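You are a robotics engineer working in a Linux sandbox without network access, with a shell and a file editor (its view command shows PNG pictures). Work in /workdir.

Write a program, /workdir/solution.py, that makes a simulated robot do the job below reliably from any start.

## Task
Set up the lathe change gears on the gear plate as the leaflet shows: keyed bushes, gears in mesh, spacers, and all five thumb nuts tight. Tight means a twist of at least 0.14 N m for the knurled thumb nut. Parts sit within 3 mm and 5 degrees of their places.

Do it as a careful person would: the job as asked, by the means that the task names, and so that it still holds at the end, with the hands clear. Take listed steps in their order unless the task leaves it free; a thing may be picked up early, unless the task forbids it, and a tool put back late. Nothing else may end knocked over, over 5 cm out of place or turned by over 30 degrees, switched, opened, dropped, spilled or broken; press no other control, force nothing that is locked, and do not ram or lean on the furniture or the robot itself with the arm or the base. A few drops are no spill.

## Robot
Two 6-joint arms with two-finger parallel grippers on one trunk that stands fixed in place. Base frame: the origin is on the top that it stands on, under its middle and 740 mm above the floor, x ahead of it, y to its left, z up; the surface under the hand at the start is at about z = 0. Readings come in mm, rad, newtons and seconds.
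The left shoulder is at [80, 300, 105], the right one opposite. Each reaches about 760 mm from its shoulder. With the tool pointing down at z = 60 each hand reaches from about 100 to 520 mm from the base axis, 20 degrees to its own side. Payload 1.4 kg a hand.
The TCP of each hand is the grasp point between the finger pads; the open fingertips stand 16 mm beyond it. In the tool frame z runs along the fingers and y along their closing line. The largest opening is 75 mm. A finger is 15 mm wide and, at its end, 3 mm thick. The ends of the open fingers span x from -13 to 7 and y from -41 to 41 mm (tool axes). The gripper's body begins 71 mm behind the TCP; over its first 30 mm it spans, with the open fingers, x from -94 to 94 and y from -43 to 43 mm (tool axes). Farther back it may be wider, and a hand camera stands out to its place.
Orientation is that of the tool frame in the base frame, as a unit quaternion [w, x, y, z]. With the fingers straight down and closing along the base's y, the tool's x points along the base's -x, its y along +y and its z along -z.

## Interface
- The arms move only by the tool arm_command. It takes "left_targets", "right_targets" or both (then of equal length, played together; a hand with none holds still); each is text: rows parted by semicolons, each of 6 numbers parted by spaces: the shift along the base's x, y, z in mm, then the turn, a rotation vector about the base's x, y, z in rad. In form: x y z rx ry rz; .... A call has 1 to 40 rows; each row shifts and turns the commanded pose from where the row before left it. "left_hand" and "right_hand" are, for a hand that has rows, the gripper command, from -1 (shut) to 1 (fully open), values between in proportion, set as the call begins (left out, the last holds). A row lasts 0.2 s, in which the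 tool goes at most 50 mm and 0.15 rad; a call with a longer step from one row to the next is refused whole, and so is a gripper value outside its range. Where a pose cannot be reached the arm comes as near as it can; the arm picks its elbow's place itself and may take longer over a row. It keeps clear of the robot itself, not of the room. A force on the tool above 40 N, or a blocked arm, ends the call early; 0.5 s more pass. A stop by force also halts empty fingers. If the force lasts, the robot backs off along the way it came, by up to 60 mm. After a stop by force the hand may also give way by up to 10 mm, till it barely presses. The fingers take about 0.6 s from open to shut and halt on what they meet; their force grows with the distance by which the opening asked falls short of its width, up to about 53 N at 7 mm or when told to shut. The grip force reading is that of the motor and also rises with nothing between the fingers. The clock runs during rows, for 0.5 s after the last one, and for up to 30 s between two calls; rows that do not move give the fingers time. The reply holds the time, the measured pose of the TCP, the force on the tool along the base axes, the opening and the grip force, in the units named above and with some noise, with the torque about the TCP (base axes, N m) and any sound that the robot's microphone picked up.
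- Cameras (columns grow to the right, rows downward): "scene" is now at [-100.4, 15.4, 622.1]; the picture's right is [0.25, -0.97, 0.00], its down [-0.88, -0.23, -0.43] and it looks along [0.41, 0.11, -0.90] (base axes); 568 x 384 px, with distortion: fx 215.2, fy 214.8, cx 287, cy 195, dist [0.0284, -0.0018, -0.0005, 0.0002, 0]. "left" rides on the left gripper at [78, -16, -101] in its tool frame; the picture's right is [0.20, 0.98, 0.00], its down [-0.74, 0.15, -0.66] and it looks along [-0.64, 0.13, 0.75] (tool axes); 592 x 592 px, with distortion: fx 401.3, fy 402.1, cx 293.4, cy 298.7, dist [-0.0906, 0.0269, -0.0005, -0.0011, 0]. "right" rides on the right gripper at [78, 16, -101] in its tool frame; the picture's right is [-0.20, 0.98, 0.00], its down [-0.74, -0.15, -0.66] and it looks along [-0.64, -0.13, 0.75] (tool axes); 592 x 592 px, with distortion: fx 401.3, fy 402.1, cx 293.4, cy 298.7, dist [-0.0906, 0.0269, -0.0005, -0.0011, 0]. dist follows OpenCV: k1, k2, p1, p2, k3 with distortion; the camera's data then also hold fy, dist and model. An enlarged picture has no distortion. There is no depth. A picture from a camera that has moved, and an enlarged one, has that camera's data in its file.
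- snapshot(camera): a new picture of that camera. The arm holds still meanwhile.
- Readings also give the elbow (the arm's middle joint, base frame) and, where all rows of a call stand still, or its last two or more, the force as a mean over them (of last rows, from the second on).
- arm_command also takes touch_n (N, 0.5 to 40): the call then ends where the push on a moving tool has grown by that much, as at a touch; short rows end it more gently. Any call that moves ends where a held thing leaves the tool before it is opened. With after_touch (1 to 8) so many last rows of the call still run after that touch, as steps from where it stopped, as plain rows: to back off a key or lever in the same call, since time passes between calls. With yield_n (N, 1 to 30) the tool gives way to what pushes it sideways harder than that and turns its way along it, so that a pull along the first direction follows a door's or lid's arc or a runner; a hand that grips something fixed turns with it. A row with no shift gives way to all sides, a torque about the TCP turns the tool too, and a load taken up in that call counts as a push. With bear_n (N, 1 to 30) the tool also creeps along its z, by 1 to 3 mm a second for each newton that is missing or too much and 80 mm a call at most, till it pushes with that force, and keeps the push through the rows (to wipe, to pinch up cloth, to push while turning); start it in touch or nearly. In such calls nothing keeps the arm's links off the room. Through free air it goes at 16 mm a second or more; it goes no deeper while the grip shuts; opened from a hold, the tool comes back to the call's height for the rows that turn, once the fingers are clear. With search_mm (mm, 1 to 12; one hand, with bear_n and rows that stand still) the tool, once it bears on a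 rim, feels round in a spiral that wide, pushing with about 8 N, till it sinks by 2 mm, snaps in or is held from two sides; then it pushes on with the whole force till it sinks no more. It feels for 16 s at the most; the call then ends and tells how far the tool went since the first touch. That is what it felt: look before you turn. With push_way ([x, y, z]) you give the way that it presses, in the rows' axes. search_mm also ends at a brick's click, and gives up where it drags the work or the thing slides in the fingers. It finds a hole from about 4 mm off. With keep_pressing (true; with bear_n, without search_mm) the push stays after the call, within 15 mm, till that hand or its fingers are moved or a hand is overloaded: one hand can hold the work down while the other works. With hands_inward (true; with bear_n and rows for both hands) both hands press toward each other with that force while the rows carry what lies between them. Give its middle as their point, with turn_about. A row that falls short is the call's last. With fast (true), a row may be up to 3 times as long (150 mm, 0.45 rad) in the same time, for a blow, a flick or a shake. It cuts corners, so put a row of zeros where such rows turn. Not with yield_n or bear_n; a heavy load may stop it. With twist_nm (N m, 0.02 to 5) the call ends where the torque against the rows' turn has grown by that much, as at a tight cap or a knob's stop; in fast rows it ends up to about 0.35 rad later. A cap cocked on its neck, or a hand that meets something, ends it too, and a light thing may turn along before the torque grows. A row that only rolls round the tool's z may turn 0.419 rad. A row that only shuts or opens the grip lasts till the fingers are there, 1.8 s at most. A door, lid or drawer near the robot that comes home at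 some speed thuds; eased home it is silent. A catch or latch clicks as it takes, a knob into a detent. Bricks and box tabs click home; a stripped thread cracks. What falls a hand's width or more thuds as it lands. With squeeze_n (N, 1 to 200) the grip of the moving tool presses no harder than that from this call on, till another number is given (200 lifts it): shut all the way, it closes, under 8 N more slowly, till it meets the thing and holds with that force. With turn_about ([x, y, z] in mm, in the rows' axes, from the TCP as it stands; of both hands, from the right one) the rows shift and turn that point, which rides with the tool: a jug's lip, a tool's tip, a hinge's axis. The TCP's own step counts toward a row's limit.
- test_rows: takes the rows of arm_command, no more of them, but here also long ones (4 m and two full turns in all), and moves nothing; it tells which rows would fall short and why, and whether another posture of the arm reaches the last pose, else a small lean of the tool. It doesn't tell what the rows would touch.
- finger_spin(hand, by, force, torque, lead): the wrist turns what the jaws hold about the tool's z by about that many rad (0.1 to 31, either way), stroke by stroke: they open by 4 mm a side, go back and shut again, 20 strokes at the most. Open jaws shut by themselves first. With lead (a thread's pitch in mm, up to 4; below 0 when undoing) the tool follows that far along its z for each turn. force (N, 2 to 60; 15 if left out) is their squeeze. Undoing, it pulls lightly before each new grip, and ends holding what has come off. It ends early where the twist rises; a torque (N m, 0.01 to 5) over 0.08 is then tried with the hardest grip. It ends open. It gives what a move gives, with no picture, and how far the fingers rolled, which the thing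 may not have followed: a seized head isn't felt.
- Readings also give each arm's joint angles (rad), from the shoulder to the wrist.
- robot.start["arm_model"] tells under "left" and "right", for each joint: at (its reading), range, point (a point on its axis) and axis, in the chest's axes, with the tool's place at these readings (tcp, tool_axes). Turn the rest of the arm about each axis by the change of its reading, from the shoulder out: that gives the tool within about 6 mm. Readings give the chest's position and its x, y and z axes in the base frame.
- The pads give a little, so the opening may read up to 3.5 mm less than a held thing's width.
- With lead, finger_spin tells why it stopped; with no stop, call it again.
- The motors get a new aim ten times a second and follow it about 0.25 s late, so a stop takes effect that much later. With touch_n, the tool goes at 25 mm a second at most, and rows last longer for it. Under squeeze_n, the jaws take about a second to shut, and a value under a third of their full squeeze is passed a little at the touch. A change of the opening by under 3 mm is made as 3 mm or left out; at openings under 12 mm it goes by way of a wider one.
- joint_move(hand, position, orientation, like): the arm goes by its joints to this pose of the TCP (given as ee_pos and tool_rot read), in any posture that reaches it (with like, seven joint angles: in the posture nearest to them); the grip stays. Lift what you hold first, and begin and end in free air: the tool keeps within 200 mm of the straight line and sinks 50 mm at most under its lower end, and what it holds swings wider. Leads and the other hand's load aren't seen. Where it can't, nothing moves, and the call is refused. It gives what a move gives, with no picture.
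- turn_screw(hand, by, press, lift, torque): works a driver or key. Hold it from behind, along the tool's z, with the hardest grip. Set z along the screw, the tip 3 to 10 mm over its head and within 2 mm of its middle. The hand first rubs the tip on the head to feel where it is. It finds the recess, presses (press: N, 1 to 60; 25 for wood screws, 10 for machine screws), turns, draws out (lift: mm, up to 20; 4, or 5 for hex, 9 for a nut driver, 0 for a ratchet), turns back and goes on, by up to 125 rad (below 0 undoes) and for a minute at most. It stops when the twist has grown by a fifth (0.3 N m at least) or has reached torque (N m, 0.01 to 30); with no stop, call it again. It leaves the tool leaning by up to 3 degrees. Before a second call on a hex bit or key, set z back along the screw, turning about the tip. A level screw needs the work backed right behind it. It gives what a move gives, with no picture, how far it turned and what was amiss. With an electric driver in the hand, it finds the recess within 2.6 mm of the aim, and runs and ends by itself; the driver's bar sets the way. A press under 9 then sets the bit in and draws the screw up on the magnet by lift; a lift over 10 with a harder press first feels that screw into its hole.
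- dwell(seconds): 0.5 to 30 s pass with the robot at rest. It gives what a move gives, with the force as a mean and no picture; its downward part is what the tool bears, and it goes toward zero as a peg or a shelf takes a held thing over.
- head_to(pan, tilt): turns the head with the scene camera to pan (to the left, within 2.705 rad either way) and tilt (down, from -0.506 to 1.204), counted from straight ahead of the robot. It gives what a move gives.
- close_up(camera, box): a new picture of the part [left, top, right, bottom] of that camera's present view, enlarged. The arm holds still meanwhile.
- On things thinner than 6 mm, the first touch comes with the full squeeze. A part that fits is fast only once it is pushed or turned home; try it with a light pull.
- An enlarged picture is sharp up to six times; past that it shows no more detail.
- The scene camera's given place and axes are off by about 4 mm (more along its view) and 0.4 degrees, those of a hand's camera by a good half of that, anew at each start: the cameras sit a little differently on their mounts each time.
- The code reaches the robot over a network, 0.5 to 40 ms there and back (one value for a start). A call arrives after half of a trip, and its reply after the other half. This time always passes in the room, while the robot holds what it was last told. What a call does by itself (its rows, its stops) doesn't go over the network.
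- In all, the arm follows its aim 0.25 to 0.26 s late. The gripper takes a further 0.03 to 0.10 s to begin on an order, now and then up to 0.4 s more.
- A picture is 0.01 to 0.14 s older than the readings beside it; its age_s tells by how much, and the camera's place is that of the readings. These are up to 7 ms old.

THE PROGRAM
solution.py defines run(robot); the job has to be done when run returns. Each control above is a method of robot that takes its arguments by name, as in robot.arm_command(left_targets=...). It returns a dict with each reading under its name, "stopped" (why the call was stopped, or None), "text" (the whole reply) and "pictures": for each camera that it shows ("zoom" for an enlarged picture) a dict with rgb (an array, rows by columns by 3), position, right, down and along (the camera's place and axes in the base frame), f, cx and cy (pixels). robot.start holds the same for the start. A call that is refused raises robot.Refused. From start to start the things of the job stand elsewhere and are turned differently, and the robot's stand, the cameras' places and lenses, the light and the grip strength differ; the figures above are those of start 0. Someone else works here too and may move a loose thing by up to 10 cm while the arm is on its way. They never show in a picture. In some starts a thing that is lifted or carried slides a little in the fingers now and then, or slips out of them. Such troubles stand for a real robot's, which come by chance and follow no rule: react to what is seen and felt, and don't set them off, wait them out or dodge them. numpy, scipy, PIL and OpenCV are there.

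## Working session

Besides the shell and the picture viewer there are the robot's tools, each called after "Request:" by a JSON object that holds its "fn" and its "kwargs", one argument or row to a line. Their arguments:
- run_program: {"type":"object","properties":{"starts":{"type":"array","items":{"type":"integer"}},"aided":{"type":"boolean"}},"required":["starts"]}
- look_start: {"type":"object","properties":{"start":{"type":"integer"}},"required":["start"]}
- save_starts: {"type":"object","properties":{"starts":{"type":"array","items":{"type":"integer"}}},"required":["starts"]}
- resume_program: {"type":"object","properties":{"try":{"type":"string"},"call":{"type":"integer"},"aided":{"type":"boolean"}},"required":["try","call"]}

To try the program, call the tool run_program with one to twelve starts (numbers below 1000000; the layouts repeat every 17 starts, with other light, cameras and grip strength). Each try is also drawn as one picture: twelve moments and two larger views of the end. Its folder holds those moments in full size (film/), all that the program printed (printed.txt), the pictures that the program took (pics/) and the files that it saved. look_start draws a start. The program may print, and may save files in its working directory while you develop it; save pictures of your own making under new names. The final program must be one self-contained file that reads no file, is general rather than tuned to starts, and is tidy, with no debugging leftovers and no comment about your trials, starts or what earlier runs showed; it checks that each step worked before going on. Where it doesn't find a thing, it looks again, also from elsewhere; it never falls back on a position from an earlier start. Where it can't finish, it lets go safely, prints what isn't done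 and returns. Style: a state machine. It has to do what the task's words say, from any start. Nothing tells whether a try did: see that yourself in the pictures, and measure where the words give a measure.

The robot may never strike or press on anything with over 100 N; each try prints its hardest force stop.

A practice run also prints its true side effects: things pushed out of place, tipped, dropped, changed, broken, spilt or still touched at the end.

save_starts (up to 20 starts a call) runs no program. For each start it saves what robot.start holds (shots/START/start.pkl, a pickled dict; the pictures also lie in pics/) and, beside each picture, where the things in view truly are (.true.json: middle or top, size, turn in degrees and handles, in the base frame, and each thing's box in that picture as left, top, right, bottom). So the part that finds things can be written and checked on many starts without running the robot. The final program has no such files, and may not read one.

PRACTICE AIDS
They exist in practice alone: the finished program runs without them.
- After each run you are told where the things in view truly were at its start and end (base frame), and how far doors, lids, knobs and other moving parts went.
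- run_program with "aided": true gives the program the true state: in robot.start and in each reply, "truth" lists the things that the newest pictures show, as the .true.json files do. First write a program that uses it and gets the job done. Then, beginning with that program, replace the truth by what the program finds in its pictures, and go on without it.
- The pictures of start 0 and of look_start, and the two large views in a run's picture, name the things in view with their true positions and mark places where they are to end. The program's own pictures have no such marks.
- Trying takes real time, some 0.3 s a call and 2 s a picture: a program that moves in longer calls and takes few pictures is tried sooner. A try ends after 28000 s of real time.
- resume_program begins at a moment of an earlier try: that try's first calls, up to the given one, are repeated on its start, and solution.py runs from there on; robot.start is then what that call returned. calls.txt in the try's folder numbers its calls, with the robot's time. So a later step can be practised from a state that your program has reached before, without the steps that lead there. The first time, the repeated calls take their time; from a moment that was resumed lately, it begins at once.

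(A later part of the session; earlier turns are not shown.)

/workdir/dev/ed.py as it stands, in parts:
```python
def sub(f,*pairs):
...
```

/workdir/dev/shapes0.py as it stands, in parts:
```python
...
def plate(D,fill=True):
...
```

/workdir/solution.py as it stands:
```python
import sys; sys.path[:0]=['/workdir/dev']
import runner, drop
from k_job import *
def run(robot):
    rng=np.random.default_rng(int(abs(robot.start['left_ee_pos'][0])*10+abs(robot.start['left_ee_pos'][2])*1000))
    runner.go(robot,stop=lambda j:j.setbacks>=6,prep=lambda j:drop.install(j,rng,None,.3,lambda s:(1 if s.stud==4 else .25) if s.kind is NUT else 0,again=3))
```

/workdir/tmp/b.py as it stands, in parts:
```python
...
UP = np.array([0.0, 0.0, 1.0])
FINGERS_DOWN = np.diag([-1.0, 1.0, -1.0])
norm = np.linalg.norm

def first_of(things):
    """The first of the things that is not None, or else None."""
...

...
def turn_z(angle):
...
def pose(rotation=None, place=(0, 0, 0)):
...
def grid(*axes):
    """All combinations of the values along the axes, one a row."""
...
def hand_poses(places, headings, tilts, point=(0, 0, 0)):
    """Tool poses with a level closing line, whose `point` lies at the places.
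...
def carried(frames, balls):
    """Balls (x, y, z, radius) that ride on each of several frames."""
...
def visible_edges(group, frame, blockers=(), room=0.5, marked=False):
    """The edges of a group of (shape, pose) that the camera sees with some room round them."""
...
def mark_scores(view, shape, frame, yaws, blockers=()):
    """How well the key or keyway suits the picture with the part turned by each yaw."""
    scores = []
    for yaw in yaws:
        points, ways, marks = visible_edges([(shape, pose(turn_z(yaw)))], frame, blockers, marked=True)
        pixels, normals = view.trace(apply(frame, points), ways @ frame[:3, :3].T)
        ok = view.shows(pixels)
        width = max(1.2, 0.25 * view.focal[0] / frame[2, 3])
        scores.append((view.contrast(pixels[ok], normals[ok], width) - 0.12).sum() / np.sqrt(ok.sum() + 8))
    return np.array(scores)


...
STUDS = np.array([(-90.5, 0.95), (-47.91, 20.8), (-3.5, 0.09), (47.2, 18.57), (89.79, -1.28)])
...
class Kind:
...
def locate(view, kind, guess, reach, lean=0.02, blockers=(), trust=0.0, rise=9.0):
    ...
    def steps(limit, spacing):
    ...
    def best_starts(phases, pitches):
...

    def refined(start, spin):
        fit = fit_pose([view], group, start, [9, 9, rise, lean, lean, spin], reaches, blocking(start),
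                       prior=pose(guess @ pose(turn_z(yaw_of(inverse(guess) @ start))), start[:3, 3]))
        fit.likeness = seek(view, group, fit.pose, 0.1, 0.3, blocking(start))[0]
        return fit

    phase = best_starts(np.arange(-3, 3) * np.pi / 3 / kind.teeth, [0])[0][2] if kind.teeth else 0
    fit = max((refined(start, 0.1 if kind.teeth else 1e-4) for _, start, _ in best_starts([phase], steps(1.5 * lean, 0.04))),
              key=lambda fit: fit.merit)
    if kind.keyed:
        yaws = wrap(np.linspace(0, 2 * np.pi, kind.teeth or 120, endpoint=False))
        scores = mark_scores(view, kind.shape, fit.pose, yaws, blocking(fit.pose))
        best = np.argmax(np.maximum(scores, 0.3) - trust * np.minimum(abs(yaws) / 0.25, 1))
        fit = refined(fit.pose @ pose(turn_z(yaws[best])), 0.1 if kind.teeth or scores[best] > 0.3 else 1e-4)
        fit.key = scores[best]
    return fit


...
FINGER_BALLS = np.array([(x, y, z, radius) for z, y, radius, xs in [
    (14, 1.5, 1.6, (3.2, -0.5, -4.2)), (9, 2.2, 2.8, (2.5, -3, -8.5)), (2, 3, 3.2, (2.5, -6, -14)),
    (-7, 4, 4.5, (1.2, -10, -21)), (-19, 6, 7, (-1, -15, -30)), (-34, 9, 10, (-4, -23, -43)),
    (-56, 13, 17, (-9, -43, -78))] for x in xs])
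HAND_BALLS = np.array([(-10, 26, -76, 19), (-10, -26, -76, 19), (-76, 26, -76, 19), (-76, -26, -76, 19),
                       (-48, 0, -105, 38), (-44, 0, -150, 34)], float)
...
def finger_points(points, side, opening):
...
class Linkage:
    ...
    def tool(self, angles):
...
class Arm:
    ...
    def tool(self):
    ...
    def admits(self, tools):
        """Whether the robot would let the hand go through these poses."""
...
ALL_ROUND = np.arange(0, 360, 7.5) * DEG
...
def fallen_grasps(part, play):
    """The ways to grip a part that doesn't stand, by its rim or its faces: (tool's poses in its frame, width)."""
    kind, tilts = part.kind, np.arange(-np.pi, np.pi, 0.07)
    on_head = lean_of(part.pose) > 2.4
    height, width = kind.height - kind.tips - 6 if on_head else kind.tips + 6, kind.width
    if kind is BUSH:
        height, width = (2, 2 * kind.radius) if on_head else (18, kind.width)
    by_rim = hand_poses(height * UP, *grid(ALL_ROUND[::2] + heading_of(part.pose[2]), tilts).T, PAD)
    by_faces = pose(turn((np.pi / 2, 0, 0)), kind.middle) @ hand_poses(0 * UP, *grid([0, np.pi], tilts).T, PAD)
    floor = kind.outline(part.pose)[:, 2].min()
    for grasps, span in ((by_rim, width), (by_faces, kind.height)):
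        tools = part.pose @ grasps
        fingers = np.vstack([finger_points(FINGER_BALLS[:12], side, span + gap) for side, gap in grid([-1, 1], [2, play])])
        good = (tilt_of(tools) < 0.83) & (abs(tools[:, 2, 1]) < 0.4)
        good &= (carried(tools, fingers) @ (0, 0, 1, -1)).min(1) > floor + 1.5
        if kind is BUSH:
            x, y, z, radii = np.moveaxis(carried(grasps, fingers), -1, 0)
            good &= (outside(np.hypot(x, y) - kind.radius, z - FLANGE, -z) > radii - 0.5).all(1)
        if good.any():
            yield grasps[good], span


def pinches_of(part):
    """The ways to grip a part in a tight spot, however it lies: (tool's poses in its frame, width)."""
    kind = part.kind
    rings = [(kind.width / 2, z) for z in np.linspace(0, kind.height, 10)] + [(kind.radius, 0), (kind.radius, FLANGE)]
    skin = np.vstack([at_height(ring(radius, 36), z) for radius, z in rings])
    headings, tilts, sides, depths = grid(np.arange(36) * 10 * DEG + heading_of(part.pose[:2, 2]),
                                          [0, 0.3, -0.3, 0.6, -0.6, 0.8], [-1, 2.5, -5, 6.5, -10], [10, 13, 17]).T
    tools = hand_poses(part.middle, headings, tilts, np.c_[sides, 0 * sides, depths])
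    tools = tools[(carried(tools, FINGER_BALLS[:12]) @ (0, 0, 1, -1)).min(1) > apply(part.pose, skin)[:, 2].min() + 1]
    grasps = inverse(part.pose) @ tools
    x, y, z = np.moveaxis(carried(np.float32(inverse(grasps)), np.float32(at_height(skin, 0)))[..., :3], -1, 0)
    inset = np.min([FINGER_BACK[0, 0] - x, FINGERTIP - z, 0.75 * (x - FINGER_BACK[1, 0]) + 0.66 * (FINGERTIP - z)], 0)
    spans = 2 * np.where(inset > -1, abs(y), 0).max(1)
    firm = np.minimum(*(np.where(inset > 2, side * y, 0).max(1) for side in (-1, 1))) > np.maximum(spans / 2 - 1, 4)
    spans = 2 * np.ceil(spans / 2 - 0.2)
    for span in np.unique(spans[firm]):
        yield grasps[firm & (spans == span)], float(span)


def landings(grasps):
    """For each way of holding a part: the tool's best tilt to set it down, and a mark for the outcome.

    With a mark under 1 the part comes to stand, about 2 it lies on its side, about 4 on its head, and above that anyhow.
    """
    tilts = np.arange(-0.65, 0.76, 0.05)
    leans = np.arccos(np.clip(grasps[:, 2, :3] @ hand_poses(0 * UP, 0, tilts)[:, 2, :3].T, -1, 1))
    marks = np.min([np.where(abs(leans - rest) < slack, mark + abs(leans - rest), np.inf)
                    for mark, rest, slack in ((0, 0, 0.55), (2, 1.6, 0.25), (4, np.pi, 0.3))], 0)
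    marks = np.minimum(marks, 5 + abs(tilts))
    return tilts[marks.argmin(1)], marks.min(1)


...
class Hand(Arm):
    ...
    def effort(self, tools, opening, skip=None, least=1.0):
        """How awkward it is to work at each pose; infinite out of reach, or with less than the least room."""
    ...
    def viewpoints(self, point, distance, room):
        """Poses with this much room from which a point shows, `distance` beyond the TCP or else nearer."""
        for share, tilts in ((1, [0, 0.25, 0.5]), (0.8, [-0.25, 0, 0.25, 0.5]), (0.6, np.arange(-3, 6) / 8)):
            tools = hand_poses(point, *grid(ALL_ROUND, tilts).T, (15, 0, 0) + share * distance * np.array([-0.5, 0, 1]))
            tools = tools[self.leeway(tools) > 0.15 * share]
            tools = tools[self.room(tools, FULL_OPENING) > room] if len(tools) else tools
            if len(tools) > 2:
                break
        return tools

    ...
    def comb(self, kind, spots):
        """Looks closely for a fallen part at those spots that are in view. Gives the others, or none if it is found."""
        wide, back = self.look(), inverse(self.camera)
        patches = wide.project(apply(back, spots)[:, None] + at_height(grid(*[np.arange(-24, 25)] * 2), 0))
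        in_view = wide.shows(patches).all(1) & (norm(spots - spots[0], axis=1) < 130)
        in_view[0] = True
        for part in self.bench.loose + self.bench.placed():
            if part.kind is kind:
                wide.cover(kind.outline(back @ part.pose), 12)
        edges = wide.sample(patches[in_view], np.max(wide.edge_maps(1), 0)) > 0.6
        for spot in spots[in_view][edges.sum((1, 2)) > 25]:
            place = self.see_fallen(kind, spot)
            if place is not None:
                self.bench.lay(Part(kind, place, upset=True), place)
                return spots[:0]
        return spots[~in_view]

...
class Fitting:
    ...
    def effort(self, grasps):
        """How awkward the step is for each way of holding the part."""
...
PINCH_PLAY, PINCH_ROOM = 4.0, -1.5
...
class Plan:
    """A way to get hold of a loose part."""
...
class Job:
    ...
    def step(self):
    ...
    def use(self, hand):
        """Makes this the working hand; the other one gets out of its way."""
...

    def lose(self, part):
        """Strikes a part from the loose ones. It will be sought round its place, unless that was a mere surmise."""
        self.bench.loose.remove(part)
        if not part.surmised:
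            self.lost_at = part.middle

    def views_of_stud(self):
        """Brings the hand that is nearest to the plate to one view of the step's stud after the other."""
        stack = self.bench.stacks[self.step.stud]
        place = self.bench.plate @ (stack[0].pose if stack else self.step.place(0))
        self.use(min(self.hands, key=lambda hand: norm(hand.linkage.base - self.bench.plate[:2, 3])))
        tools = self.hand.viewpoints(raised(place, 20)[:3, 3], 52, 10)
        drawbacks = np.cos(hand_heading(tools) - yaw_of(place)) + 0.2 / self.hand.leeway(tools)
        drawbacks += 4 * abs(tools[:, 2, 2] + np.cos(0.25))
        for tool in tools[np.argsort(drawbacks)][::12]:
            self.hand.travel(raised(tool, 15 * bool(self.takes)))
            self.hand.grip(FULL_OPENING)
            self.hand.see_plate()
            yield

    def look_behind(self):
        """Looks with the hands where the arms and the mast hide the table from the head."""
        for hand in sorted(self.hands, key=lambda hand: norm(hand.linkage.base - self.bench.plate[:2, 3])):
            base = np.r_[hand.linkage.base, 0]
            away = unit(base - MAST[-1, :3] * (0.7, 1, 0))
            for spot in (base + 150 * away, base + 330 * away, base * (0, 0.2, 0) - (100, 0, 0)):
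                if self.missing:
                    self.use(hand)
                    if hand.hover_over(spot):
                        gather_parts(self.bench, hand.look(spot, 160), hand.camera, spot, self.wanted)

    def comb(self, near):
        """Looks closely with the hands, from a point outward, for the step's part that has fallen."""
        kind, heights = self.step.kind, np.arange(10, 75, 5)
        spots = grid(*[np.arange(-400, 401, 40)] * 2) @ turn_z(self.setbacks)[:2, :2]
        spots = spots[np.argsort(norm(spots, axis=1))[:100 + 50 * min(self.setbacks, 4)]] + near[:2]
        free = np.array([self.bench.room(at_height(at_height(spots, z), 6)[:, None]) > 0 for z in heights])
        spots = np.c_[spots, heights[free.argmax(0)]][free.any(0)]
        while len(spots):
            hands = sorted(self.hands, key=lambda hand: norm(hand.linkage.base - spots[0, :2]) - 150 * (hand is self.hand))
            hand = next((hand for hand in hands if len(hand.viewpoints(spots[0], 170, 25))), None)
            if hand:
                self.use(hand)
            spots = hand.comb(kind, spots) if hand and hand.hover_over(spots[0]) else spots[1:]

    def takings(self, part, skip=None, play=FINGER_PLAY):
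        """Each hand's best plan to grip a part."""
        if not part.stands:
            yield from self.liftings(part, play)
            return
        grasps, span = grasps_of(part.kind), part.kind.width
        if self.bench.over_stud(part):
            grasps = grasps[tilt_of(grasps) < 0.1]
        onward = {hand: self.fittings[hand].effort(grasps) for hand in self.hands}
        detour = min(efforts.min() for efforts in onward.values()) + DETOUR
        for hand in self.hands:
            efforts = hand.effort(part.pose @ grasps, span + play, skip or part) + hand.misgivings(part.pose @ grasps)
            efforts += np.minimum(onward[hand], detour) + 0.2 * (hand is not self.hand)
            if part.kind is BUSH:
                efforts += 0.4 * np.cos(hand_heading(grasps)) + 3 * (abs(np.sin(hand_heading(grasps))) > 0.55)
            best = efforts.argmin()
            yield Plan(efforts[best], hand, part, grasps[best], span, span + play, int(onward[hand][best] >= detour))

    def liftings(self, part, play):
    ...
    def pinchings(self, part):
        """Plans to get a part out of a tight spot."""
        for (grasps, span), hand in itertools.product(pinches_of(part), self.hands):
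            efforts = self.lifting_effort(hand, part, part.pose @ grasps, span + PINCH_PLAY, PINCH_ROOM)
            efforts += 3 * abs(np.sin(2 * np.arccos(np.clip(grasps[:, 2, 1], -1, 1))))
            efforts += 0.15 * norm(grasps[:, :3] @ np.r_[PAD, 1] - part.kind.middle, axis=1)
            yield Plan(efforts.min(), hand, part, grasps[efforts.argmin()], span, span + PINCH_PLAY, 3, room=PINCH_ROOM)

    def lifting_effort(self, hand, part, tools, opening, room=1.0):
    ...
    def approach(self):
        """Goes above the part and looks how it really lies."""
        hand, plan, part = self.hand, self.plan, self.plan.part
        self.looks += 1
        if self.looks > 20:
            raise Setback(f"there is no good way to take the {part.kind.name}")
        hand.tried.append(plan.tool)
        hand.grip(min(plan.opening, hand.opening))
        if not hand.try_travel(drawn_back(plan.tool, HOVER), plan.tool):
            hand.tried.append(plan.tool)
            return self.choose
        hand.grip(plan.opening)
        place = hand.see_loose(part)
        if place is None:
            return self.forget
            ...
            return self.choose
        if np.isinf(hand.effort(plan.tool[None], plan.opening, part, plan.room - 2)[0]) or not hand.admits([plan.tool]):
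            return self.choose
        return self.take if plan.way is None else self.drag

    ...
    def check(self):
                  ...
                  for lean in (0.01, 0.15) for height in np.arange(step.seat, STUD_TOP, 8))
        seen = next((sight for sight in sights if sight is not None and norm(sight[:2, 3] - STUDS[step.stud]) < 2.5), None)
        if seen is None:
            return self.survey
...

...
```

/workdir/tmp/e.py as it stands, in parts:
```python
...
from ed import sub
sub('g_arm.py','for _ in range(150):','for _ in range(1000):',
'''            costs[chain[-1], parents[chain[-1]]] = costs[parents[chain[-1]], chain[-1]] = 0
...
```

```bash
cd /workdir; cat src/j_stud.py; cat dev/ed.py dev/drop.py dev/runner.py
```

```text
from i_hand import *
# ---------------------------------------------------------------- work on a stud

LOWER = PLATE_TOP + FLANGE
UPPER = LOWER + GEAR_HEIGHT
BUSH_TOP = PLATE_TOP + BUSH_HEIGHT
THREAD_START = 57.0
THREAD_PITCH = 1.25
TIGHTENING = 0.26         # N m beyond the friction of the wrist


@dataclass
class Step:
    kind: Kind
    stud: int
    seat: float               # the height of the part's underside when it is home
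    mate: int = None          # the stud with the gear that this one has to mesh with

    def __str__(self):
        return f"{self.kind.name} on stud {self.stud + 1}"

    def place(self, yaw, height=None):
        return upright(*STUDS[self.stud], self.seat if height is None else height, yaw)

    def meshed(self, yaw, stud, teeth, other_yaw):
        """The yaw nearest to this one in which the gear meshes with one on another stud."""
        line = heading_of(STUDS[stud] - STUDS[self.stud])
        phase = (line - yaw) * self.kind.teeth + (line + np.pi - other_yaw) * teeth
        return yaw + wrap(phase - np.pi) / self.kind.teeth


STEPS = [*(Step(BUSH, stud, PLATE_TOP) for stud in range(5)),
         Step(GEARS[24], 2, LOWER), Step(GEARS[25], 1, LOWER, mate=2), Step(GEARS[22], 0, LOWER, mate=1),
         Step(GEARS[27], 4, LOWER), Step(GEARS[20], 3, LOWER, mate=4),
         Step(GEARS[28], 3, UPPER), Step(GEARS[26], 2, UPPER, mate=3),
         *(Step(SPACER, stud, UPPER) for stud in (0, 1, 4)),
         *(Step(NUT, stud, SHOULDER) for stud in range(5))]


class Fitting:
    """One hand putting one step's part on its stud. Heights and yaws are the part's, in the plate's frame."""

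    def __init__(self, hand, step):
        self.hand, self.step, self.bench = hand, step, hand.bench
        self.yaw, self.tight = 0.0, False
        self.headings = self.free_headings()

    # ---- planning

    def upright_tools(self, plate, headings, height):
        grasp = grasps_of(self.step.kind)[0]
        return hand_poses(apply(plate, (*STUDS[self.step.stud], height)), headings, 0, inverse(grasp)[:3, 3])

    def free_headings(self):
        """For a nut the widest sweep of the hand over the stud, clockwise; else all headings, best first."""
        swivel = heading_of(apply(self.bench.plate, (*STUDS[self.step.stud], 0))[:2] - self.hand.linkage.base)
        headings = swivel + np.linspace(1.8, -1.8, 37)
        efforts = self.hand.effort(self.upright_tools(self.bench.plate, headings, self.step.seat),
                                   self.step.kind.width + FINGER_PLAY)
        if self.step.kind is not NUT:
            return headings[np.argsort(efforts)]
        runs, count = ndimage.label(np.isfinite(efforts))
        return max((headings[runs == run + 1] for run in range(count)), key=len, default=headings[:1])

    def entry_yaws(self, grasps):
        """The yaw in which the part goes on, for each way of holding it."""
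        if self.step.kind in (BUSH, NUT):
            return self.headings[0] - hand_heading(grasps) - yaw_of(self.bench.plate)
        return np.full(len(grasps), yaw_of(self.bench.stacks[self.step.stud][0].pose))

    def effort(self, grasps):
        """How awkward the step is for each way of holding the part."""
        places = np.array([self.step.place(yaw) for yaw in self.entry_yaws(grasps)])
        fit = tilt_of(grasps) < (0.12 if self.step.kind is NUT else 0.42)
        efforts = np.full(len(grasps), np.inf)
        if len(self.headings) > 10 and fit.any():
            efforts[fit] = self.hand.effort((self.bench.plate @ places @ grasps)[fit], self.step.kind.width + 9)
        return efforts

    # ---- lowering

    def tool_at(self, height, extra_yaw=0.0):
        return self.hand.plate @ self.step.place(self.yaw + extra_yaw, height) @ inverse(self.hand.hold)

    @property
    def part_pose(self):
        return inverse(self.hand.plate) @ self.hand.tool @ self.hand.hold

    @property
    def height(self):
        return self.part_pose[2, 3]

    def measure(self):
        self.hand.see_plate(close=[self.hand.see_held()])

    def align(self, height, within):
        for _ in range(3):
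            self.hand.settle(self.tool_at(height), within)
            self.measure()
            miss = offset(self.part_pose, self.step.place(self.yaw, height))
            note(' align', height, deg(miss))  #D
            if norm(miss[:2]) < within and abs(miss[2]) < 2 * within and norm(miss[3:]) < 1.2 * within * DEG:
                return
        self.hand.settle(self.tool_at(height), within)

    def lower(self, bottom):
        """Lowers the part stage by stage, till it is at the bottom or is held up."""
        for height in np.r_[np.arange(self.height - 6, bottom + 2, -6), bottom]:
            self.hand.glide(self.tool_at(height))
            note(' lower %.1f' % height, deg(offset(self.part_pose, self.step.place(self.yaw, 0))), self.hand.read('wrist_force'))  #D
            if self.height > height + 4:
                return

    def wiggle(self):
        """Rocks the part to and fro under a light push."""
        height, phases = self.height - 5, np.linspace(0, 2 * np.pi, 40)
        tools = [shifted(self.tool_at(height, 6 * DEG * np.sin(phase)),
                         2 * np.sin(phase / 2) * np.array([np.cos(5 * phase), np.sin(5 * phase), 0]))
                 for phase in phases]
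        self.hand.follow(self.hand.shaken(self.hand.reading_for(np.array(tools)), 1.5 * (phases < 6.2)))
        note(' wiggled', deg(offset(self.part_pose, self.step.place(self.yaw, 0))))  #D

    def pass_down(self, top, bottom, find_yaw, within=0.8, push=0.0):
        """Brings the part from `top` down to `bottom`, anew and a little turned where it is held up."""
        for extra in np.array([0, 0, 2, -2]) * DEG:
            self.yaw = find_yaw() + extra
            self.align(top, within)
            self.lower(bottom - push)
            if self.height > bottom + 2:
                self.wiggle()
                self.lower(bottom - push)
            if self.height < bottom + 2:
                return
            self.hand.glide(self.tool_at(top), 2)
        raise Setback(f"the {self.step} doesn't go down")

    def mesh_yaw(self):
        mate = self.bench.stacks[self.step.mate][-1]
        seen = self.hand.see_placed(mate)
        if seen is not None:
            mate.pose = upright(*mate.pose[:3, 3], yaw_of(seen))
        return self.step.meshed(self.yaw, self.step.mate, mate.kind.teeth, yaw_of(mate.pose))

    def put_on(self):
        """Carries the held part to the stud and lowers it as far as it goes."""
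        hand, step = self.hand, self.step
        hand.plate = self.bench.plate
        entry = self.yaw = self.entry_yaws(inverse(hand.hold)[None])[0]
        hand.travel(self.tool_at(STUD_TOP + 24))
        if step.kind in (BUSH, NUT):
            self.pass_down(STUD_TOP + 4, THREAD_START if step.kind is NUT else step.seat, lambda: entry, 1.1, 4)
            return
        self.pass_down(STUD_TOP + 5, BUSH_TOP + 3, lambda: entry, within=2)
        if step.mate is None:
            self.pass_down(BUSH_TOP + 3, step.seat, lambda: entry, push=4)
        elif step.seat == UPPER:
            self.pass_down(BUSH_TOP + 3, step.seat, self.mesh_yaw, push=4)
        else:
            self.pass_down(BUSH_TOP + 3, UPPER + 3, lambda: entry)
            self.pass_down(UPPER + 3, step.seat, self.mesh_yaw, push=4)

    def turn_for(self, later):
        """Turns the seated gear so that a later one finds both its teeth and its key."""
        key = yaw_of(self.bench.stacks[later.stud][-1].pose)
        self.yaw = self.step.meshed(self.yaw, later.stud, later.kind.teeth, key)
        self.align(self.step.seat + 1, 0.6)
        self.lower(self.step.seat - 2)

    # ---- screwing

    def twist(self, headings, height, **options):
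        """Turns the hand over the stud through these headings."""
        return self.hand.play(list(self.hand.reading_for(self.upright_tools(self.hand.plate, headings, height))),
                              **options)

    @property
    def torque(self):
        return self.hand.read("moment")[2]

    def screw_down(self):
        """Turns the held nut down its thread, stroke by stroke, till it is tight."""
        hand = self.hand
        first, last = self.headings[[0, -1]]
        sweep = np.linspace(first, last, int((first - last) / 0.14) + 2)
        height = due = min(self.height, THREAD_START)
        free_torques = []
        while True:
            start = hand_heading(hand.tool)
            hand.glide(self.upright_tools(hand.plate, first, height - 2))
            stop = self.twist(sweep[1:], height - 2, twist_nm=0.15)
            turned = (start - hand_heading(hand.tool) + 0.5) % (2 * np.pi) - 0.5
            height = max(height - THREAD_PITCH * turned / (2 * np.pi), SHOULDER)
            note(' stroke', stop, '%.2f h %.1f tq %.3f' % (turned, height, self.torque), hand.opening, deg(offset(hand.tool, self.upright_tools(hand.plate, hand_heading(hand.tool), height))))  #D
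            if not stop:
                free_torques.append(self.torque)
            elif "torque" not in stop:
                raise Setback(f"the {self.step} can't be turned: {stop}")
            elif height < SHOULDER + 2:
                self.tight = self.tighten(first - turned, last, height, np.median([0.1, *free_torques]))
                if self.tight:
                    return
            due -= THREAD_PITCH * (first - last) / (2 * np.pi)
            if height > due + 4:
                self.twist(sweep[sweep > first - turned][::-1], height)
                raise Setback(f"the {self.step} doesn't run down its thread")
            hand.glide(hand.tool)
            height = self.grip_anew(height)

    def tighten(self, heading, last, height, friction):
        """Turns on in small steps till the nut bears the tightening torque, or the sweep is used up."""
        for angle in np.arange(heading, last, -0.1):
            self.twist(np.array([angle - 0.05, angle - 0.1]), height - 1)
            note('  tighten %.2f tq %.3f' % (wrap(hand_heading(self.hand.tool) - heading), self.torque), friction, self.hand.opening)  #D
            if self.torque - friction > TIGHTENING:
                return True
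        return False

    def take_up_again(self, height):
        """Grips a nut that is on its thread but not yet tight."""
        self.hand.travel(self.upright_tools(self.hand.plate, self.headings[0], height + 30))
        self.hand.grip(NUT.width + FINGER_PLAY)
        self.hand.see_plate()
        self.hand.settle(self.upright_tools(self.hand.plate, self.headings[0], height + 20), 1.5)
        self.hand.glide(self.upright_tools(self.hand.plate, self.headings[0], height + 2), 3)
        self.grip_anew(height)

    def grip_anew(self, height):
        """Opens, turns back, looks how high the nut is and grips it again. Gives that height."""
        hand = self.hand
        hand.grip(NUT.width + FINGER_PLAY)
        hand.held = None
        first = self.headings[0]
        now = first - (first - hand_heading(hand.tool) + 0.5) % (2 * np.pi) + 0.5
        if stop := self.twist(np.linspace(now, first, int(abs(first - now) / 0.4) + 2)[1:], height + 2, fast=True):
            raise Setback(f"the hand didn't turn back: {stop}")
        hand.settle(self.upright_tools(hand.plate, first, height), 0.8)
        seen = hand.see_placed(Part(NUT, self.step.place(0, height)))
        if seen is None:
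            raise Setback(f"the {self.step} is gone")
        note(' nut at', seen[:3, 3] - (*STUDS[self.step.stud], 0))  #D
        hand.close_on(NUT, NUT.width)
        hand.held, hand.hold = Part(NUT, hand.plate @ seen), inverse(hand.tool) @ hand.plate @ seen
        return seen[2, 3]
def sub(f,*pairs):
    p='/workdir/src/'+f;s=open(p).read()
    for a,b in zip(pairs[::2],pairs[1::2]):
        if isinstance(a,tuple):
            assert s.count(a[0])==1,(f,a[0],s.count(a[0]));i=s.index(a[0]);j=s.index(a[1],i) if a[1] else len(s);s=s[:i]+b+s[j:]
        else:
            assert s.count(a)==1,(f,a,s.count(a));s=s.replace(a,b)
    open(p,'w').write(s)
"""injects drops by opening the fingers"""
import runner
from k_job import *
def truth(job,p,kind):
    if runner.spy.start.get('truth') is None: return
    job.head.turn(job.head.bearing(p),1.2)
    r=job.robot.close_up(camera='scene',box=job.head.wide.box_round(apply(inverse(job.head.camera),p*(1,1,0)),130))
    T=r.get('truth') or [];T=T['things'] if isinstance(T,dict) else T
    nm={NUT:'knurled thumb nut',BUSH:'keyed bush',SPACER:'gear spacer'}.get(kind,'change gear')
    note('TRUTH',[(x['centre'],x['tilt']) for x in T if x['name']==nm and norm((x['centre']-p)[:2])<220])
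def install(job,rng,steps=None,harsh=.6,prob=1,again=0):
    if steps: job.steps=steps
    done=set();left=[again];_put=Job.put_on
    def put_on(self):
        key=str(self.step)
        if key in done or rng.random()>(prob(self.step) if callable(prob) else prob): done.add(key);return _put(self)
        if self.step.kind is NUT and left[0]>0: left[0]-=1
        else: done.add(key)
        self.setbacks=0;self.takes=1;h=self.hand;f=self.fittings[h];h.plate=self.bench.plate
        f.yaw=f.entry_yaws(inverse(h.hold)[None])[0]
        route=h.route(f.tool_at(STUD_TOP+24))
        t=route[min(int(rng.uniform(.5 if self.step.kind is NUT else 0,1.15)*len(route)),len(route)-1)]
        if norm(offset(t,h.tool)[:3])>8: h.travel(t)
        if rng.random()<harsh:
            for _ in range(60):
                w=shifted(t,np.r_[0,0,8,t[:3,1]*rng.choice([-1,1])*rng.uniform(.8,1.5)])
                if h.leeway(w)>.08 and h.room(w,loaded=True)>10: h.travel(w);break
        p=(h.tool@h.hold)[:3,3];kind=h.held.kind
        h.grip(75);self.robot.dwell(seconds=1.5);note('DROPPED',p,round(lean_of(h.tool@h.hold)/DEG));truth(self,p,kind)
        if tilt_of(h.tool)>.7: h.travel(raised(t,10))
        raise Setback('injected drop')
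    Job.put_on=put_on
import os
os.environ['OMP_NUM_THREADS']=os.environ['OPENBLAS_NUM_THREADS']='1'
import sys,pickle,time,traceback,shutil,glob,resource
if not os.path.exists('src'): shutil.copytree('/workdir/src','src',ignore=shutil.ignore_patterns('__pycache__'))
sys.path[:0]=[os.path.abspath('src')]
sys.dont_write_bytecode=True
import a_geom
from rec import Spy
spy=None
def note(*a): spy.P(*a)
def checkpoint(job):
    spy.P('==',job.state.__name__,job.steps[0] if job.steps else '','t%d c%d m%d'%(time.time()-t0,time.process_time(),resource.getrusage(0).ru_maxrss/1000))
    os.makedirs('st',exist_ok=True)
    with open('st/%d_%s.pkl'%(spy.n,job.state.__name__),'wb') as f: Pk(f).dump(job)
    if os.path.exists('/workdir/tmp/stop') or hook(job): raise Halt()
class Halt(Exception): pass
hook=lambda job:False
a_geom.note=note;a_geom.checkpoint=checkpoint
from k_job import *
cv2.setNumThreads(1)
View.__getstate__=lambda s:{k:v for k,v in s.__dict__.items() if k not in('rgb','tone','maps','clear')}
def _set(s,d): s.__dict__.update(d);s.clear=np.ones(s.size[::-1],np.uint8)
View.__setstate__=_set
import i_hand,zlib
_loc=i_hand.locate
def _locate(view,kind,guess,*a,**k):
    fit=_loc(view,kind,guess,*a,**k)
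    if isinstance(spy,Spy):
        with open('locates.pkl','ab') as f: Pk(f).dump((spy.n,spy.pics,zlib.compress(view.clear.tobytes()),kind,guess,a,k,fit))
    return fit
i_hand.locate=_locate
SHAPES=[PLATE]+[k.shape for k in KINDS]
class Pk(pickle.Pickler):
    def persistent_id(s,o):
        if isinstance(o,Spy): return 'robot'
        if isinstance(o,Kind): return o.name
        if isinstance(o,Shape): return SHAPES.index(o)
def load(path,robot):
    class Un(pickle.Unpickler):
        def persistent_load(s,i): return robot if i=='robot' else SHAPES[i] if isinstance(i,int) else next(k for k in KINDS if k.name==i)
    return Un(open(path,'rb') if isinstance(path,str) else path).load()
def go(robot,resume=None,stop=None,prep=None):
    global spy,t0,hook
    spy=Spy(robot);t0=time.time()
    if stop: hook=stop
    if resume:
        job=load(resume,spy);spy.n=int(os.path.basename(resume).split('_')[0])
    else: job=Job(spy)
    if prep: prep(job)
    try: job.run()
    except Halt: print('halted at',job.state.__name__,job.steps[:1] and job.steps[0])
    except Exception: spy.P(traceback.format_exc());print('CRASH')
```

```bash
cd /workdir/dev; cat > e_.py <<'EOF'
from ed import sub
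sub('a_geom.py','FINGERS_DOWN = np.diag([-1.0, 1.0, -1.0])\n','')
sub('c_vision.py','points, ways, marks = visible_edges([(shape, pose(turn_z(yaw)))]','points, ways, _ = visible_edges([(shape, pose(turn_z(yaw)))]')
sub('e_find.py',('    fit = max((refined(start, 0.1 if kind.teeth else 1e-4) for _, start, _ in best_starts','    if kind.keyed:'),
'''    starts = best_starts([phase], steps(1.5 * lean, 0.04))
    fit = max((refined(start, 0.1 if kind.teeth else 1e-4) for _, start, _ in starts), key=lambda fit: fit.merit)
''')
sub('i_hand.py',
'''        fingers = np.vstack([finger_points(FINGER_BALLS[:12], side, span + gap) for side, gap in grid([-1, 1], [2, play])])
''','''        fingers = np.vstack([finger_points(TIP_BALLS, side, span + gap) for side, gap in grid([-1, 1], [2, play])])
''',
'carried(tools, FINGER_BALLS[:12])','carried(tools, TIP_BALLS)',
'''    With a mark under 1 the part comes to stand, about 2 it lies on its side, about 4 on its head, and above that anyhow.
''','''    With a mark under 1 the part comes to stand, about 2 it lies on its side, about 4 on its head, from 5 on anyhow.
''',
'''            tools = hand_poses(point, *grid(ALL_ROUND, tilts).T, (15, 0, 0) + share * distance * np.array([-0.5, 0, 1]))
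''','''            in_view = (15, 0, 0) + share * distance * np.array([-0.5, 0, 1])
            tools = hand_poses(point, *grid(ALL_ROUND, tilts).T, in_view)
''',
'"""Looks closely for a fallen part at those spots that are in view. Gives the others, or none if it is found."""','"""Looks closely for a fallen part at the spots in view. Gives the others, or none if it is found."""')
sub('g_arm.py','HAND_BALLS = np','TIP_BALLS = FINGER_BALLS[:12]\nHAND_BALLS = np')
sub('k_job.py',
'''            hands = sorted(self.hands, key=lambda hand: norm(hand.linkage.base - spots[0, :2]) - 150 * (hand is self.hand))
            hand = next((hand for hand in hands if len(hand.viewpoints(spots[0], 170, 25))), None)
''','''            hands = self.hands_near(spots[0], 150)
            hand = next((hand for hand in hands if len(hand.viewpoints(spots[0], 170, 25))), None)
''',
'''    def lose(self, part):''','''    def hands_near(self, point, bonus=0.0):
        """Both hands, the one nearer to a point first. The working hand counts as nearer by the bonus."""
        return sorted(self.hands, key=lambda hand: norm(hand.linkage.base - point[:2]) - bonus * (hand is self.hand))

    def lose(self, part):''',
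'self.use(min(self.hands, key=lambda hand: norm(hand.linkage.base - self.bench.plate[:2, 3])))','self.use(self.hands_near(self.bench.plate[:3, 3])[0])',
'for hand in sorted(self.hands, key=lambda hand: norm(hand.linkage.base - self.bench.plate[:2, 3])):','for hand in self.hands_near(self.bench.plate[:3, 3]):',
'''            yield Plan(efforts.min(), hand, part, grasps[efforts.argmin()], span, span + PINCH_PLAY, 3, room=PINCH_ROOM)
''','''            best = efforts.argmin()
            yield Plan(efforts[best], hand, part, grasps[best], span, span + PINCH_PLAY, 3, room=PINCH_ROOM)
''',
'''        if np.isinf(hand.effort(plan.tool[None], plan.opening, part, plan.room - 2)[0]) or not hand.admits([plan.tool]):
''','''        (effort,) = hand.effort(plan.tool[None], plan.opening, part, plan.room - 2)
        if np.isinf(effort) or not hand.admits([plan.tool]):
''',
'''        seen = next((sight for sight in sights if sight is not None and norm(sight[:2, 3] - STUDS[step.stud]) < 2.5), None)
''','''        seen = first_of(seen for seen in sights if seen is not None and norm(seen[:2, 3] - STUDS[step.stud]) < 2.5)
''')
EOF
python e_.py; cd ..; grep -n -A4 "def first_of" src/*.py; grep -n "FINGER_BALLS\[" src/*.py dev/*.py; python dev/build.py tmp/b.py; awk 'length>118' tmp/b.py; python dev/lint.py tmp/b.py; cat dev/build.py; sed -n 1,45p tmp/b.py
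```

```text
src/a_geom.py:25:def first_of(things):
src/a_geom.py-26-    """The first of the things that is not None, or else None."""
src/a_geom.py-27-    return next((thing for thing in things if thing is not None), None)
src/a_geom.py-28-
src/a_geom.py-29-
src/g_arm.py:16:TIP_BALLS = FINGER_BALLS[:12]
dev/e_.py:9:'''        fingers = np.vstack([finger_points(FINGER_BALLS[:12], side, span + gap) for side, gap in grid([-1, 1], [2, play])])
dev/e_.py:12:'carried(tools, FINGER_BALLS[:12])','carried(tools, TIP_BALLS)',
dev/e_.py:21:sub('g_arm.py','HAND_BALLS = np','TIP_BALLS = FINGER_BALLS[:12]\nHAND_BALLS = np')
tmp/b.py 2439 lines; longest 118
import glob,re,sys
out=[]
for f in sorted(glob.glob('/workdir/src/?_*.py')):
    lines=[l for l in open(f).read().rstrip('\n').split('\n') if not re.match(r'from [a-z]_\w+ import \*',l) and not re.search(r'#[DX]$',l)]
    out.append('\n'.join(lines).strip('\n'))
text='\n\n\n'.join(out)+'\n'
dst=sys.argv[1] if len(sys.argv)>1 else '/workdir/solution.py'
open(dst,'w').write(text)
compile(text,dst,'exec')
print(dst,len(text.split('\n')),'lines; longest',max(map(len,text.split('\n'))))
for w in('note(','checkpoint','deg('):
    assert w not in text,w
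"""Sets up the lathe change gears on the gear plate, as the leaflet shows.

Lengths are in mm and angles in rad. A pose is a 4 x 4 matrix.
"""
import itertools
from collections import Counter
from contextlib import suppress
from dataclasses import dataclass
from functools import partial

import cv2
import numpy as np
from scipy import ndimage
from scipy.sparse.csgraph import dijkstra
from scipy.spatial.distance import cdist
from scipy.spatial.transform import Rotation

# ---------------------------------------------------------------- geometry

DEG = np.pi / 180
UP = np.array([0.0, 0.0, 1.0])
norm = np.linalg.norm


def first_of(things):
    """The first of the things that is not None, or else None."""
    return next((thing for thing in things if thing is not None), None)


def turn(vector):
    return cv2.Rodrigues(np.asarray(vector, float))[0]


def turn_z(angle):
    c, s = np.cos(angle), np.sin(angle)
    return np.array([[c, -s, 0], [s, c, 0], [0, 0, 1]])


def turn_vector(matrix):
    return Rotation.from_matrix(matrix[:3, :3]).as_rotvec()


def pose(rotation=None, place=(0, 0, 0)):
    result = np.eye(4)
    if rotation is not None:
```

```bash
cd /workdir; cat src/f_bench.py src/h_head.py
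```

```text
from e_find import *
# ---------------------------------------------------------------- what stands on the bench

MAST = np.array([(0, 0, 15, 51)] + [(-0.25 * z, 0, z, 40) for z in range(60, 640, 30)], float)
ARM_FOOT_CORE, ARM_FOOT_RADIUS = np.array([10.0, 74.0, 40.0]), 41.0
ARM_BASE_RADIUS, ARM_BASE_HEIGHT = 68.0, 150.0


@dataclass(eq=False)
class Part:
    kind: Kind
    pose: np.ndarray          # in the base frame while it is loose, in the plate's frame on a stud
    merit: float = np.inf     # how well it suited the picture, so long as it was seen only from afar
    upset: bool = False       # whether it may lie quite otherwise than noted
    surmised: bool = False    # whether it turned up in a search for a lost part and has had no second look

    @property
    def middle(self):
        return apply(self.pose, self.kind.middle)

    @property
    def stands(self):
        return lean_of(self.pose) < 5 * DEG

    @property
    def post(self):
        """The upright cylinder (x, y, radius, height) round it."""
        radius, half, lean = self.kind.radius, self.kind.height / 2, lean_of(self.pose)
        x, y, z = self.middle
        return x, y, np.hypot(radius, half * np.sin(lean)), z + radius * np.sin(lean) + half * abs(np.cos(lean))


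def outside(*gaps):
    """The distance from a convex body, given those from its pairs of faces."""
    gaps = np.stack(np.broadcast_arrays(*gaps))
    return norm(np.maximum(gaps, 0), axis=0) + np.minimum(gaps.max(0), 0)


class Bench:
    """Knows where things are, and how much room they leave."""

    def __init__(self):
        self.plate = self.leaflet = None
        self.arms, self.loose = [], []
        self.stacks = [[] for _ in STUDS]
        self.table = [(0.0, 0.0)]             # points that are known to lie on the table

    def on_table(self, points, margin):
        corners = [apply(self.plate, at_height(SQUARE * PLATE_HALF, 0))[:, :2],
                   apply(self.leaflet, on_leaflet(LEAFLET_FACE[:2]))[:, :2]]
        hull = cv2.convexHull(np.float32(np.vstack([self.table, *corners, *(arm.linkage.base for arm in self.arms)])))
        return np.array([cv2.pointPolygonTest(hull, tuple(point[:2]), True) for point in points]) > margin

    def placed(self):
        """The parts on the studs, in the base frame."""
        return [Part(part.kind, self.plate @ part.pose) for stack in self.stacks for part in stack]

    def stack_under(self, part):
        """The parts on the stud over which a loose part is, or None if it is over none."""
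        gaps = norm(STUDS - apply(inverse(self.plate), part.middle)[:2], axis=1)
        return self.stacks[gaps.argmin()] if gaps.min() < 9 else None

    def over_stud(self, part):
        return self.stack_under(part) is not None

    def lay(self, part, place):
        """Notes how a loose part was seen to lie, leaving out what can only be an error of sight."""
        if part.kind.reversible and lean_of(place) > 2:
            place = place @ pose(turn((np.pi, 0, 0)), 2 * part.kind.middle)
        if Part(part.kind, place).stands:
            place = upright(*place[:3, 3], yaw_of(place))
        else:
            place = place @ pose(turn_z(-yaw_of(inverse(part.pose) @ place)))
        sunk = -self.from_plate(part.kind.outline(place)).min()
        part.pose = raised(place, max(sunk, 0) * (apply(place, part.kind.middle)[2] > PLATE_TOP))
        if part not in self.loose:
            self.loose.append(part)

    def posts(self, skip=None):
        """Upright cylinders (x, y, radius, height) round the studs, the bolts and the parts."""
        posts = [(*apply(self.plate, (*stud, 0))[:2], 5, STUD_TOP) for stud in STUDS]
        posts += [(*apply(self.plate, (*bolt, 0))[:2], 7, 12) for bolt in BOLTS]
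        return np.array(posts + [part.post for part in self.placed() + self.loose if part is not skip])

    def from_plate(self, points):
        x, y, z = np.moveaxis(apply(inverse(self.plate), points), -1, 0)
        return np.minimum(outside(abs(x) - PLATE_HALF[0], abs(y - 2) - PLATE_HALF[1], z - 5),
                          outside(abs(x) - 128, abs(y) - 58, z - PLATE_TOP))

    def from_leaflet(self, points):
        x, y, z = np.moveaxis(apply(inverse(self.leaflet), points), -1, 0)
        sine, cosine = np.sin(LEAFLET_LEAN), np.cos(LEAFLET_LEAN)
        beside = abs(x) - LEAFLET_SIZE[0] / 2
        card = outside(beside, abs(z * sine - y * cosine), y * sine + z * cosine - LEAFLET_SIZE[1], -y)
        return np.minimum(card - np.clip(2 + z / 6, 2, 12), outside(beside, -y, y - LEAFLET_DEPTH, z) - 3)

    def from_robot(self, points, others=()):
        """The distance from the mast, the arms' bases and other sets of balls."""
        balls = np.vstack([MAST, *others])
        gaps = [(cdist(points.reshape(-1, 3), balls[:, :3]) - balls[:, 3]).min(1).reshape(points.shape[:-1])]
        for arm in self.arms:
            away = abs(points - (*arm.linkage.base, 0))
            gaps += [outside(norm(away[..., :2], axis=-1) - ARM_BASE_RADIUS, away[..., 2] - ARM_BASE_HEIGHT),
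                     outside(*np.moveaxis(away - ARM_FOOT_CORE, -1, 0)) - ARM_FOOT_RADIUS]
        return np.min(gaps, 0)

    def room(self, balls, skip=None, others=()):
        """For each set of balls, its distance from the nearest thing that stands on the table."""
        points, posts = balls[..., :3], self.posts(skip)
        gaps = np.min([self.from_plate(points), self.from_leaflet(points), self.from_robot(points, others)], 0)
        low = points[..., 2] - balls[..., 3] < posts[:, 3].max() + 40
        beside = cdist(points[low, :2], posts[:, :2]) - posts[:, 2]
        gaps[low] = np.minimum(gaps[low], outside(beside, points[low, 2:] - posts[:, 3]).min(1))
        return (gaps - balls[..., 3]).min(-1)

    def could_lie(self, part, skip=None):
        """Whether a loose part could be so: on something, not in it, and not where another is known to be."""
        if any(other.kind is part.kind and other is not skip and norm(other.middle - part.middle) < 14
               for other in self.loose + self.placed()):
            return False
        if self.over_stud(part):
            return part.middle[2] > max([PLATE_TOP] + [other.post[3] for other in self.stack_under(part)[1:]]) + 2
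        outline = part.kind.outline(part.pose)
        lowest = outline[:, 2].min()
        borne = lowest > -14 and min(lowest, self.room(at_height(outline, 0), skip)) < 8
        return borne and self.room(at_height([part.middle], 0), skip) > 0

    def hidden(self, part, eyes):
        """Whether something stands close by between a part and each of these points."""
        points = part.middle + unit(eyes - part.middle)[:, None] * np.array([10, 20, 30, 45, 60])[:, None]
        return self.room(np.insert(points, 3, 0, axis=-1), part) < 0

    def blockers(self, plate, skip=None):
        """The parts on the studs as (shape, pose), given the plate's pose."""
        return [(part.kind.shape, plate @ part.pose) for stack in self.stacks for part in stack if part is not skip]
from g_arm import *
# ---------------------------------------------------------------- the head

FAR_MERIT = 0.95


class Head:
    """The scene camera. It learns how it really sits by looking at the plate from several sides."""

    def __init__(self, robot, bench):
        self.robot, self.bench = robot, bench
        self.wide = View(robot.start["pictures"]["scene"])
        self.seat = np.eye(4)

    @property
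    def camera(self):
        return self.wide.pose @ self.seat

    def turn(self, pan, tilt=1.2):
        self.robot.head_to(pan=float(np.clip(wrap(pan), -2.7, 2.7)), tilt=tilt)
        self.wide = View(self.robot.snapshot(camera="scene")["pictures"]["scene"])

    def bearing(self, point):
        return heading_of(point[:2] - MAST[-1, :2])

    def sees(self, point):
        seen = apply(inverse(self.camera), point)
        return seen[2] > 0 and self.wide.shows(self.wide.project(seen), 35)

    def look(self, at, radius):
        box = self.wide.box_round(apply(inverse(self.camera), at), radius)
        view = View(self.robot.close_up(camera="scene", box=box)["pictures"]["zoom"])
        view.pose = self.camera
        return view

    def find_fixtures(self):
        """Finds the plate and the leaflet in the present picture."""
        plate = find_plate(self.wide)
        place = self.camera @ plate.pose
        close = self.look(place[:3, 3], 175)
        plate = fit_on_table(close, PLATE, [place, place @ upright(0, 0, 0, np.pi)])
        leaflet = find_leaflet(self.wide, self.camera @ plate.pose)
        self.bench.plate, self.bench.leaflet = self.camera @ plate.pose, self.camera @ leaflet.pose
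        note('fixtures', plate.share, leaflet.share)  #D
        return plate.share > 0.55 and leaflet.share > 0.45

    def calibrate(self):
        """Finds the camera's seat, and with it the exact places of the plate and the leaflet."""
        rough, leaflet = self.bench.plate, inverse(self.bench.plate) @ self.bench.leaflet
        values, doubt = np.zeros(10), np.diag(np.r_[3, 3, 5, [0.5 * DEG] * 3, 20, 20, 0.3, 0.05] ** 2)
        for aside, tilt in ((-1.0, 1.15), (0, 0.65), (1.0, 1.15), (0, 1.2)):
            self.turn(self.bearing(rough[:3, 3]) + aside, tilt)
            fit = refit_plate([self.look(rough[:3, 3], 175)], inverse(self.camera) @ self.bench.plate, 25)

            def miss(trial):
                return step_of(inverse(rough @ upright(*trial[6:])) @ self.wide.pose @ nudge(trial[:6]) @ fit.pose)

            note('head', fit.share, deg(miss(values)))  #D
            if fit.share > 0.5:
                values, doubt = take_in(values, doubt, miss, fit)
                self.seat, self.bench.plate = nudge(values[:6]), rough @ upright(*values[6:])
        note('head seat', deg(values[:6]), values[6:])  #D
        self.bench.leaflet = self.bench.plate @ leaflet

    def search(self, wanted, near, aside=None):
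        """Looks over the table, from a point outward, till the loose parts include the wanted kinds."""
        spots = at_height(grid(np.arange(-7, 8), np.arange(-7, 8)) @ [(200, 0), (100, 173)] + near[:2], 0)
        spots = spots[norm(spots - self.bench.plate[:3, 3], axis=1) < 640]
        spots = sorted(spots, key=lambda spot: norm(spot - near))
        if aside is not None:
            self.turn(aside)
            spots = [spot for spot in spots if self.sees(spot)]
        while spots and wanted - Counter(part.kind for part in self.bench.loose):
            spot = spots.pop(next((k for k, spot in enumerate(spots[:8]) if self.sees(spot)), 0))
            if not self.sees(spot):
                self.turn(self.bearing(spot), min(np.arctan2(MAST[-1, 2], norm(spot[:2] - MAST[-1, :2])), 1.2))
            gather_parts(self.bench, self.look(spot, 145), self.camera, spot, wanted)


def gather_parts(bench, view, camera, spot, wanted):
    """Adds the wanted parts that an enlarged picture shows round a spot of the table to the loose ones."""
    view.cover(apply(inverse(camera) @ bench.leaflet, on_leaflet(LEAFLET_FACE)), 5)
    rings = round_things(view, camera, spot[:2] - 170, spot[:2] + 170)
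    for point in rings[np.argsort(-rings[:, 0]), 1:][:20]:
        taken = any(norm(point[:2] - part.middle[:2]) < part.kind.radius + 11 for part in bench.loose)
        if taken or bench.from_plate(point) < 5:
            continue
        kind, fit = identify(view, camera, point)
        place = camera @ fit.pose
        whole = fit.count > 0.8 * len(visible_edges([(kind.shape, np.eye(4))], fit.pose, room=1.0)[0])
        if fit.merit > 0.85: note('  found', kind.name, '%.2f' % fit.merit, whole, place[:3, 3], round(yaw_of(place) / DEG))  #D
        if whole and fit.merit > FAR_MERIT and bench.from_plate(place[:3, 3] * (1, 1, 0)) > 5:
            bench.loose.append(Part(kind, upright(*place[:2, 3], 0, yaw_of(place)), fit.merit))
            bench.table.append(place[:2, 3])
            alike = [part for part in bench.loose if part.kind is kind]
            if len(alike) > wanted[kind]:
                bench.loose.remove(min(alike, key=lambda part: part.merit))
```

```bash
cd /workdir; ls tmp/stop 2>/dev/null; cp solution.py dev/stub_nut.py; python dev/build.py; python -c "
import time;t=time.time();import solution;print(time.time()-t)"; rm -rf __pycache__; df -h /workdir | tail -1; du -sh runs
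```

```text
/workdir/solution.py 2439 lines; longest 118
0.8114621639251709
/dev/vda        252G  8.9G   73G  11% /
7.5G	runs
```

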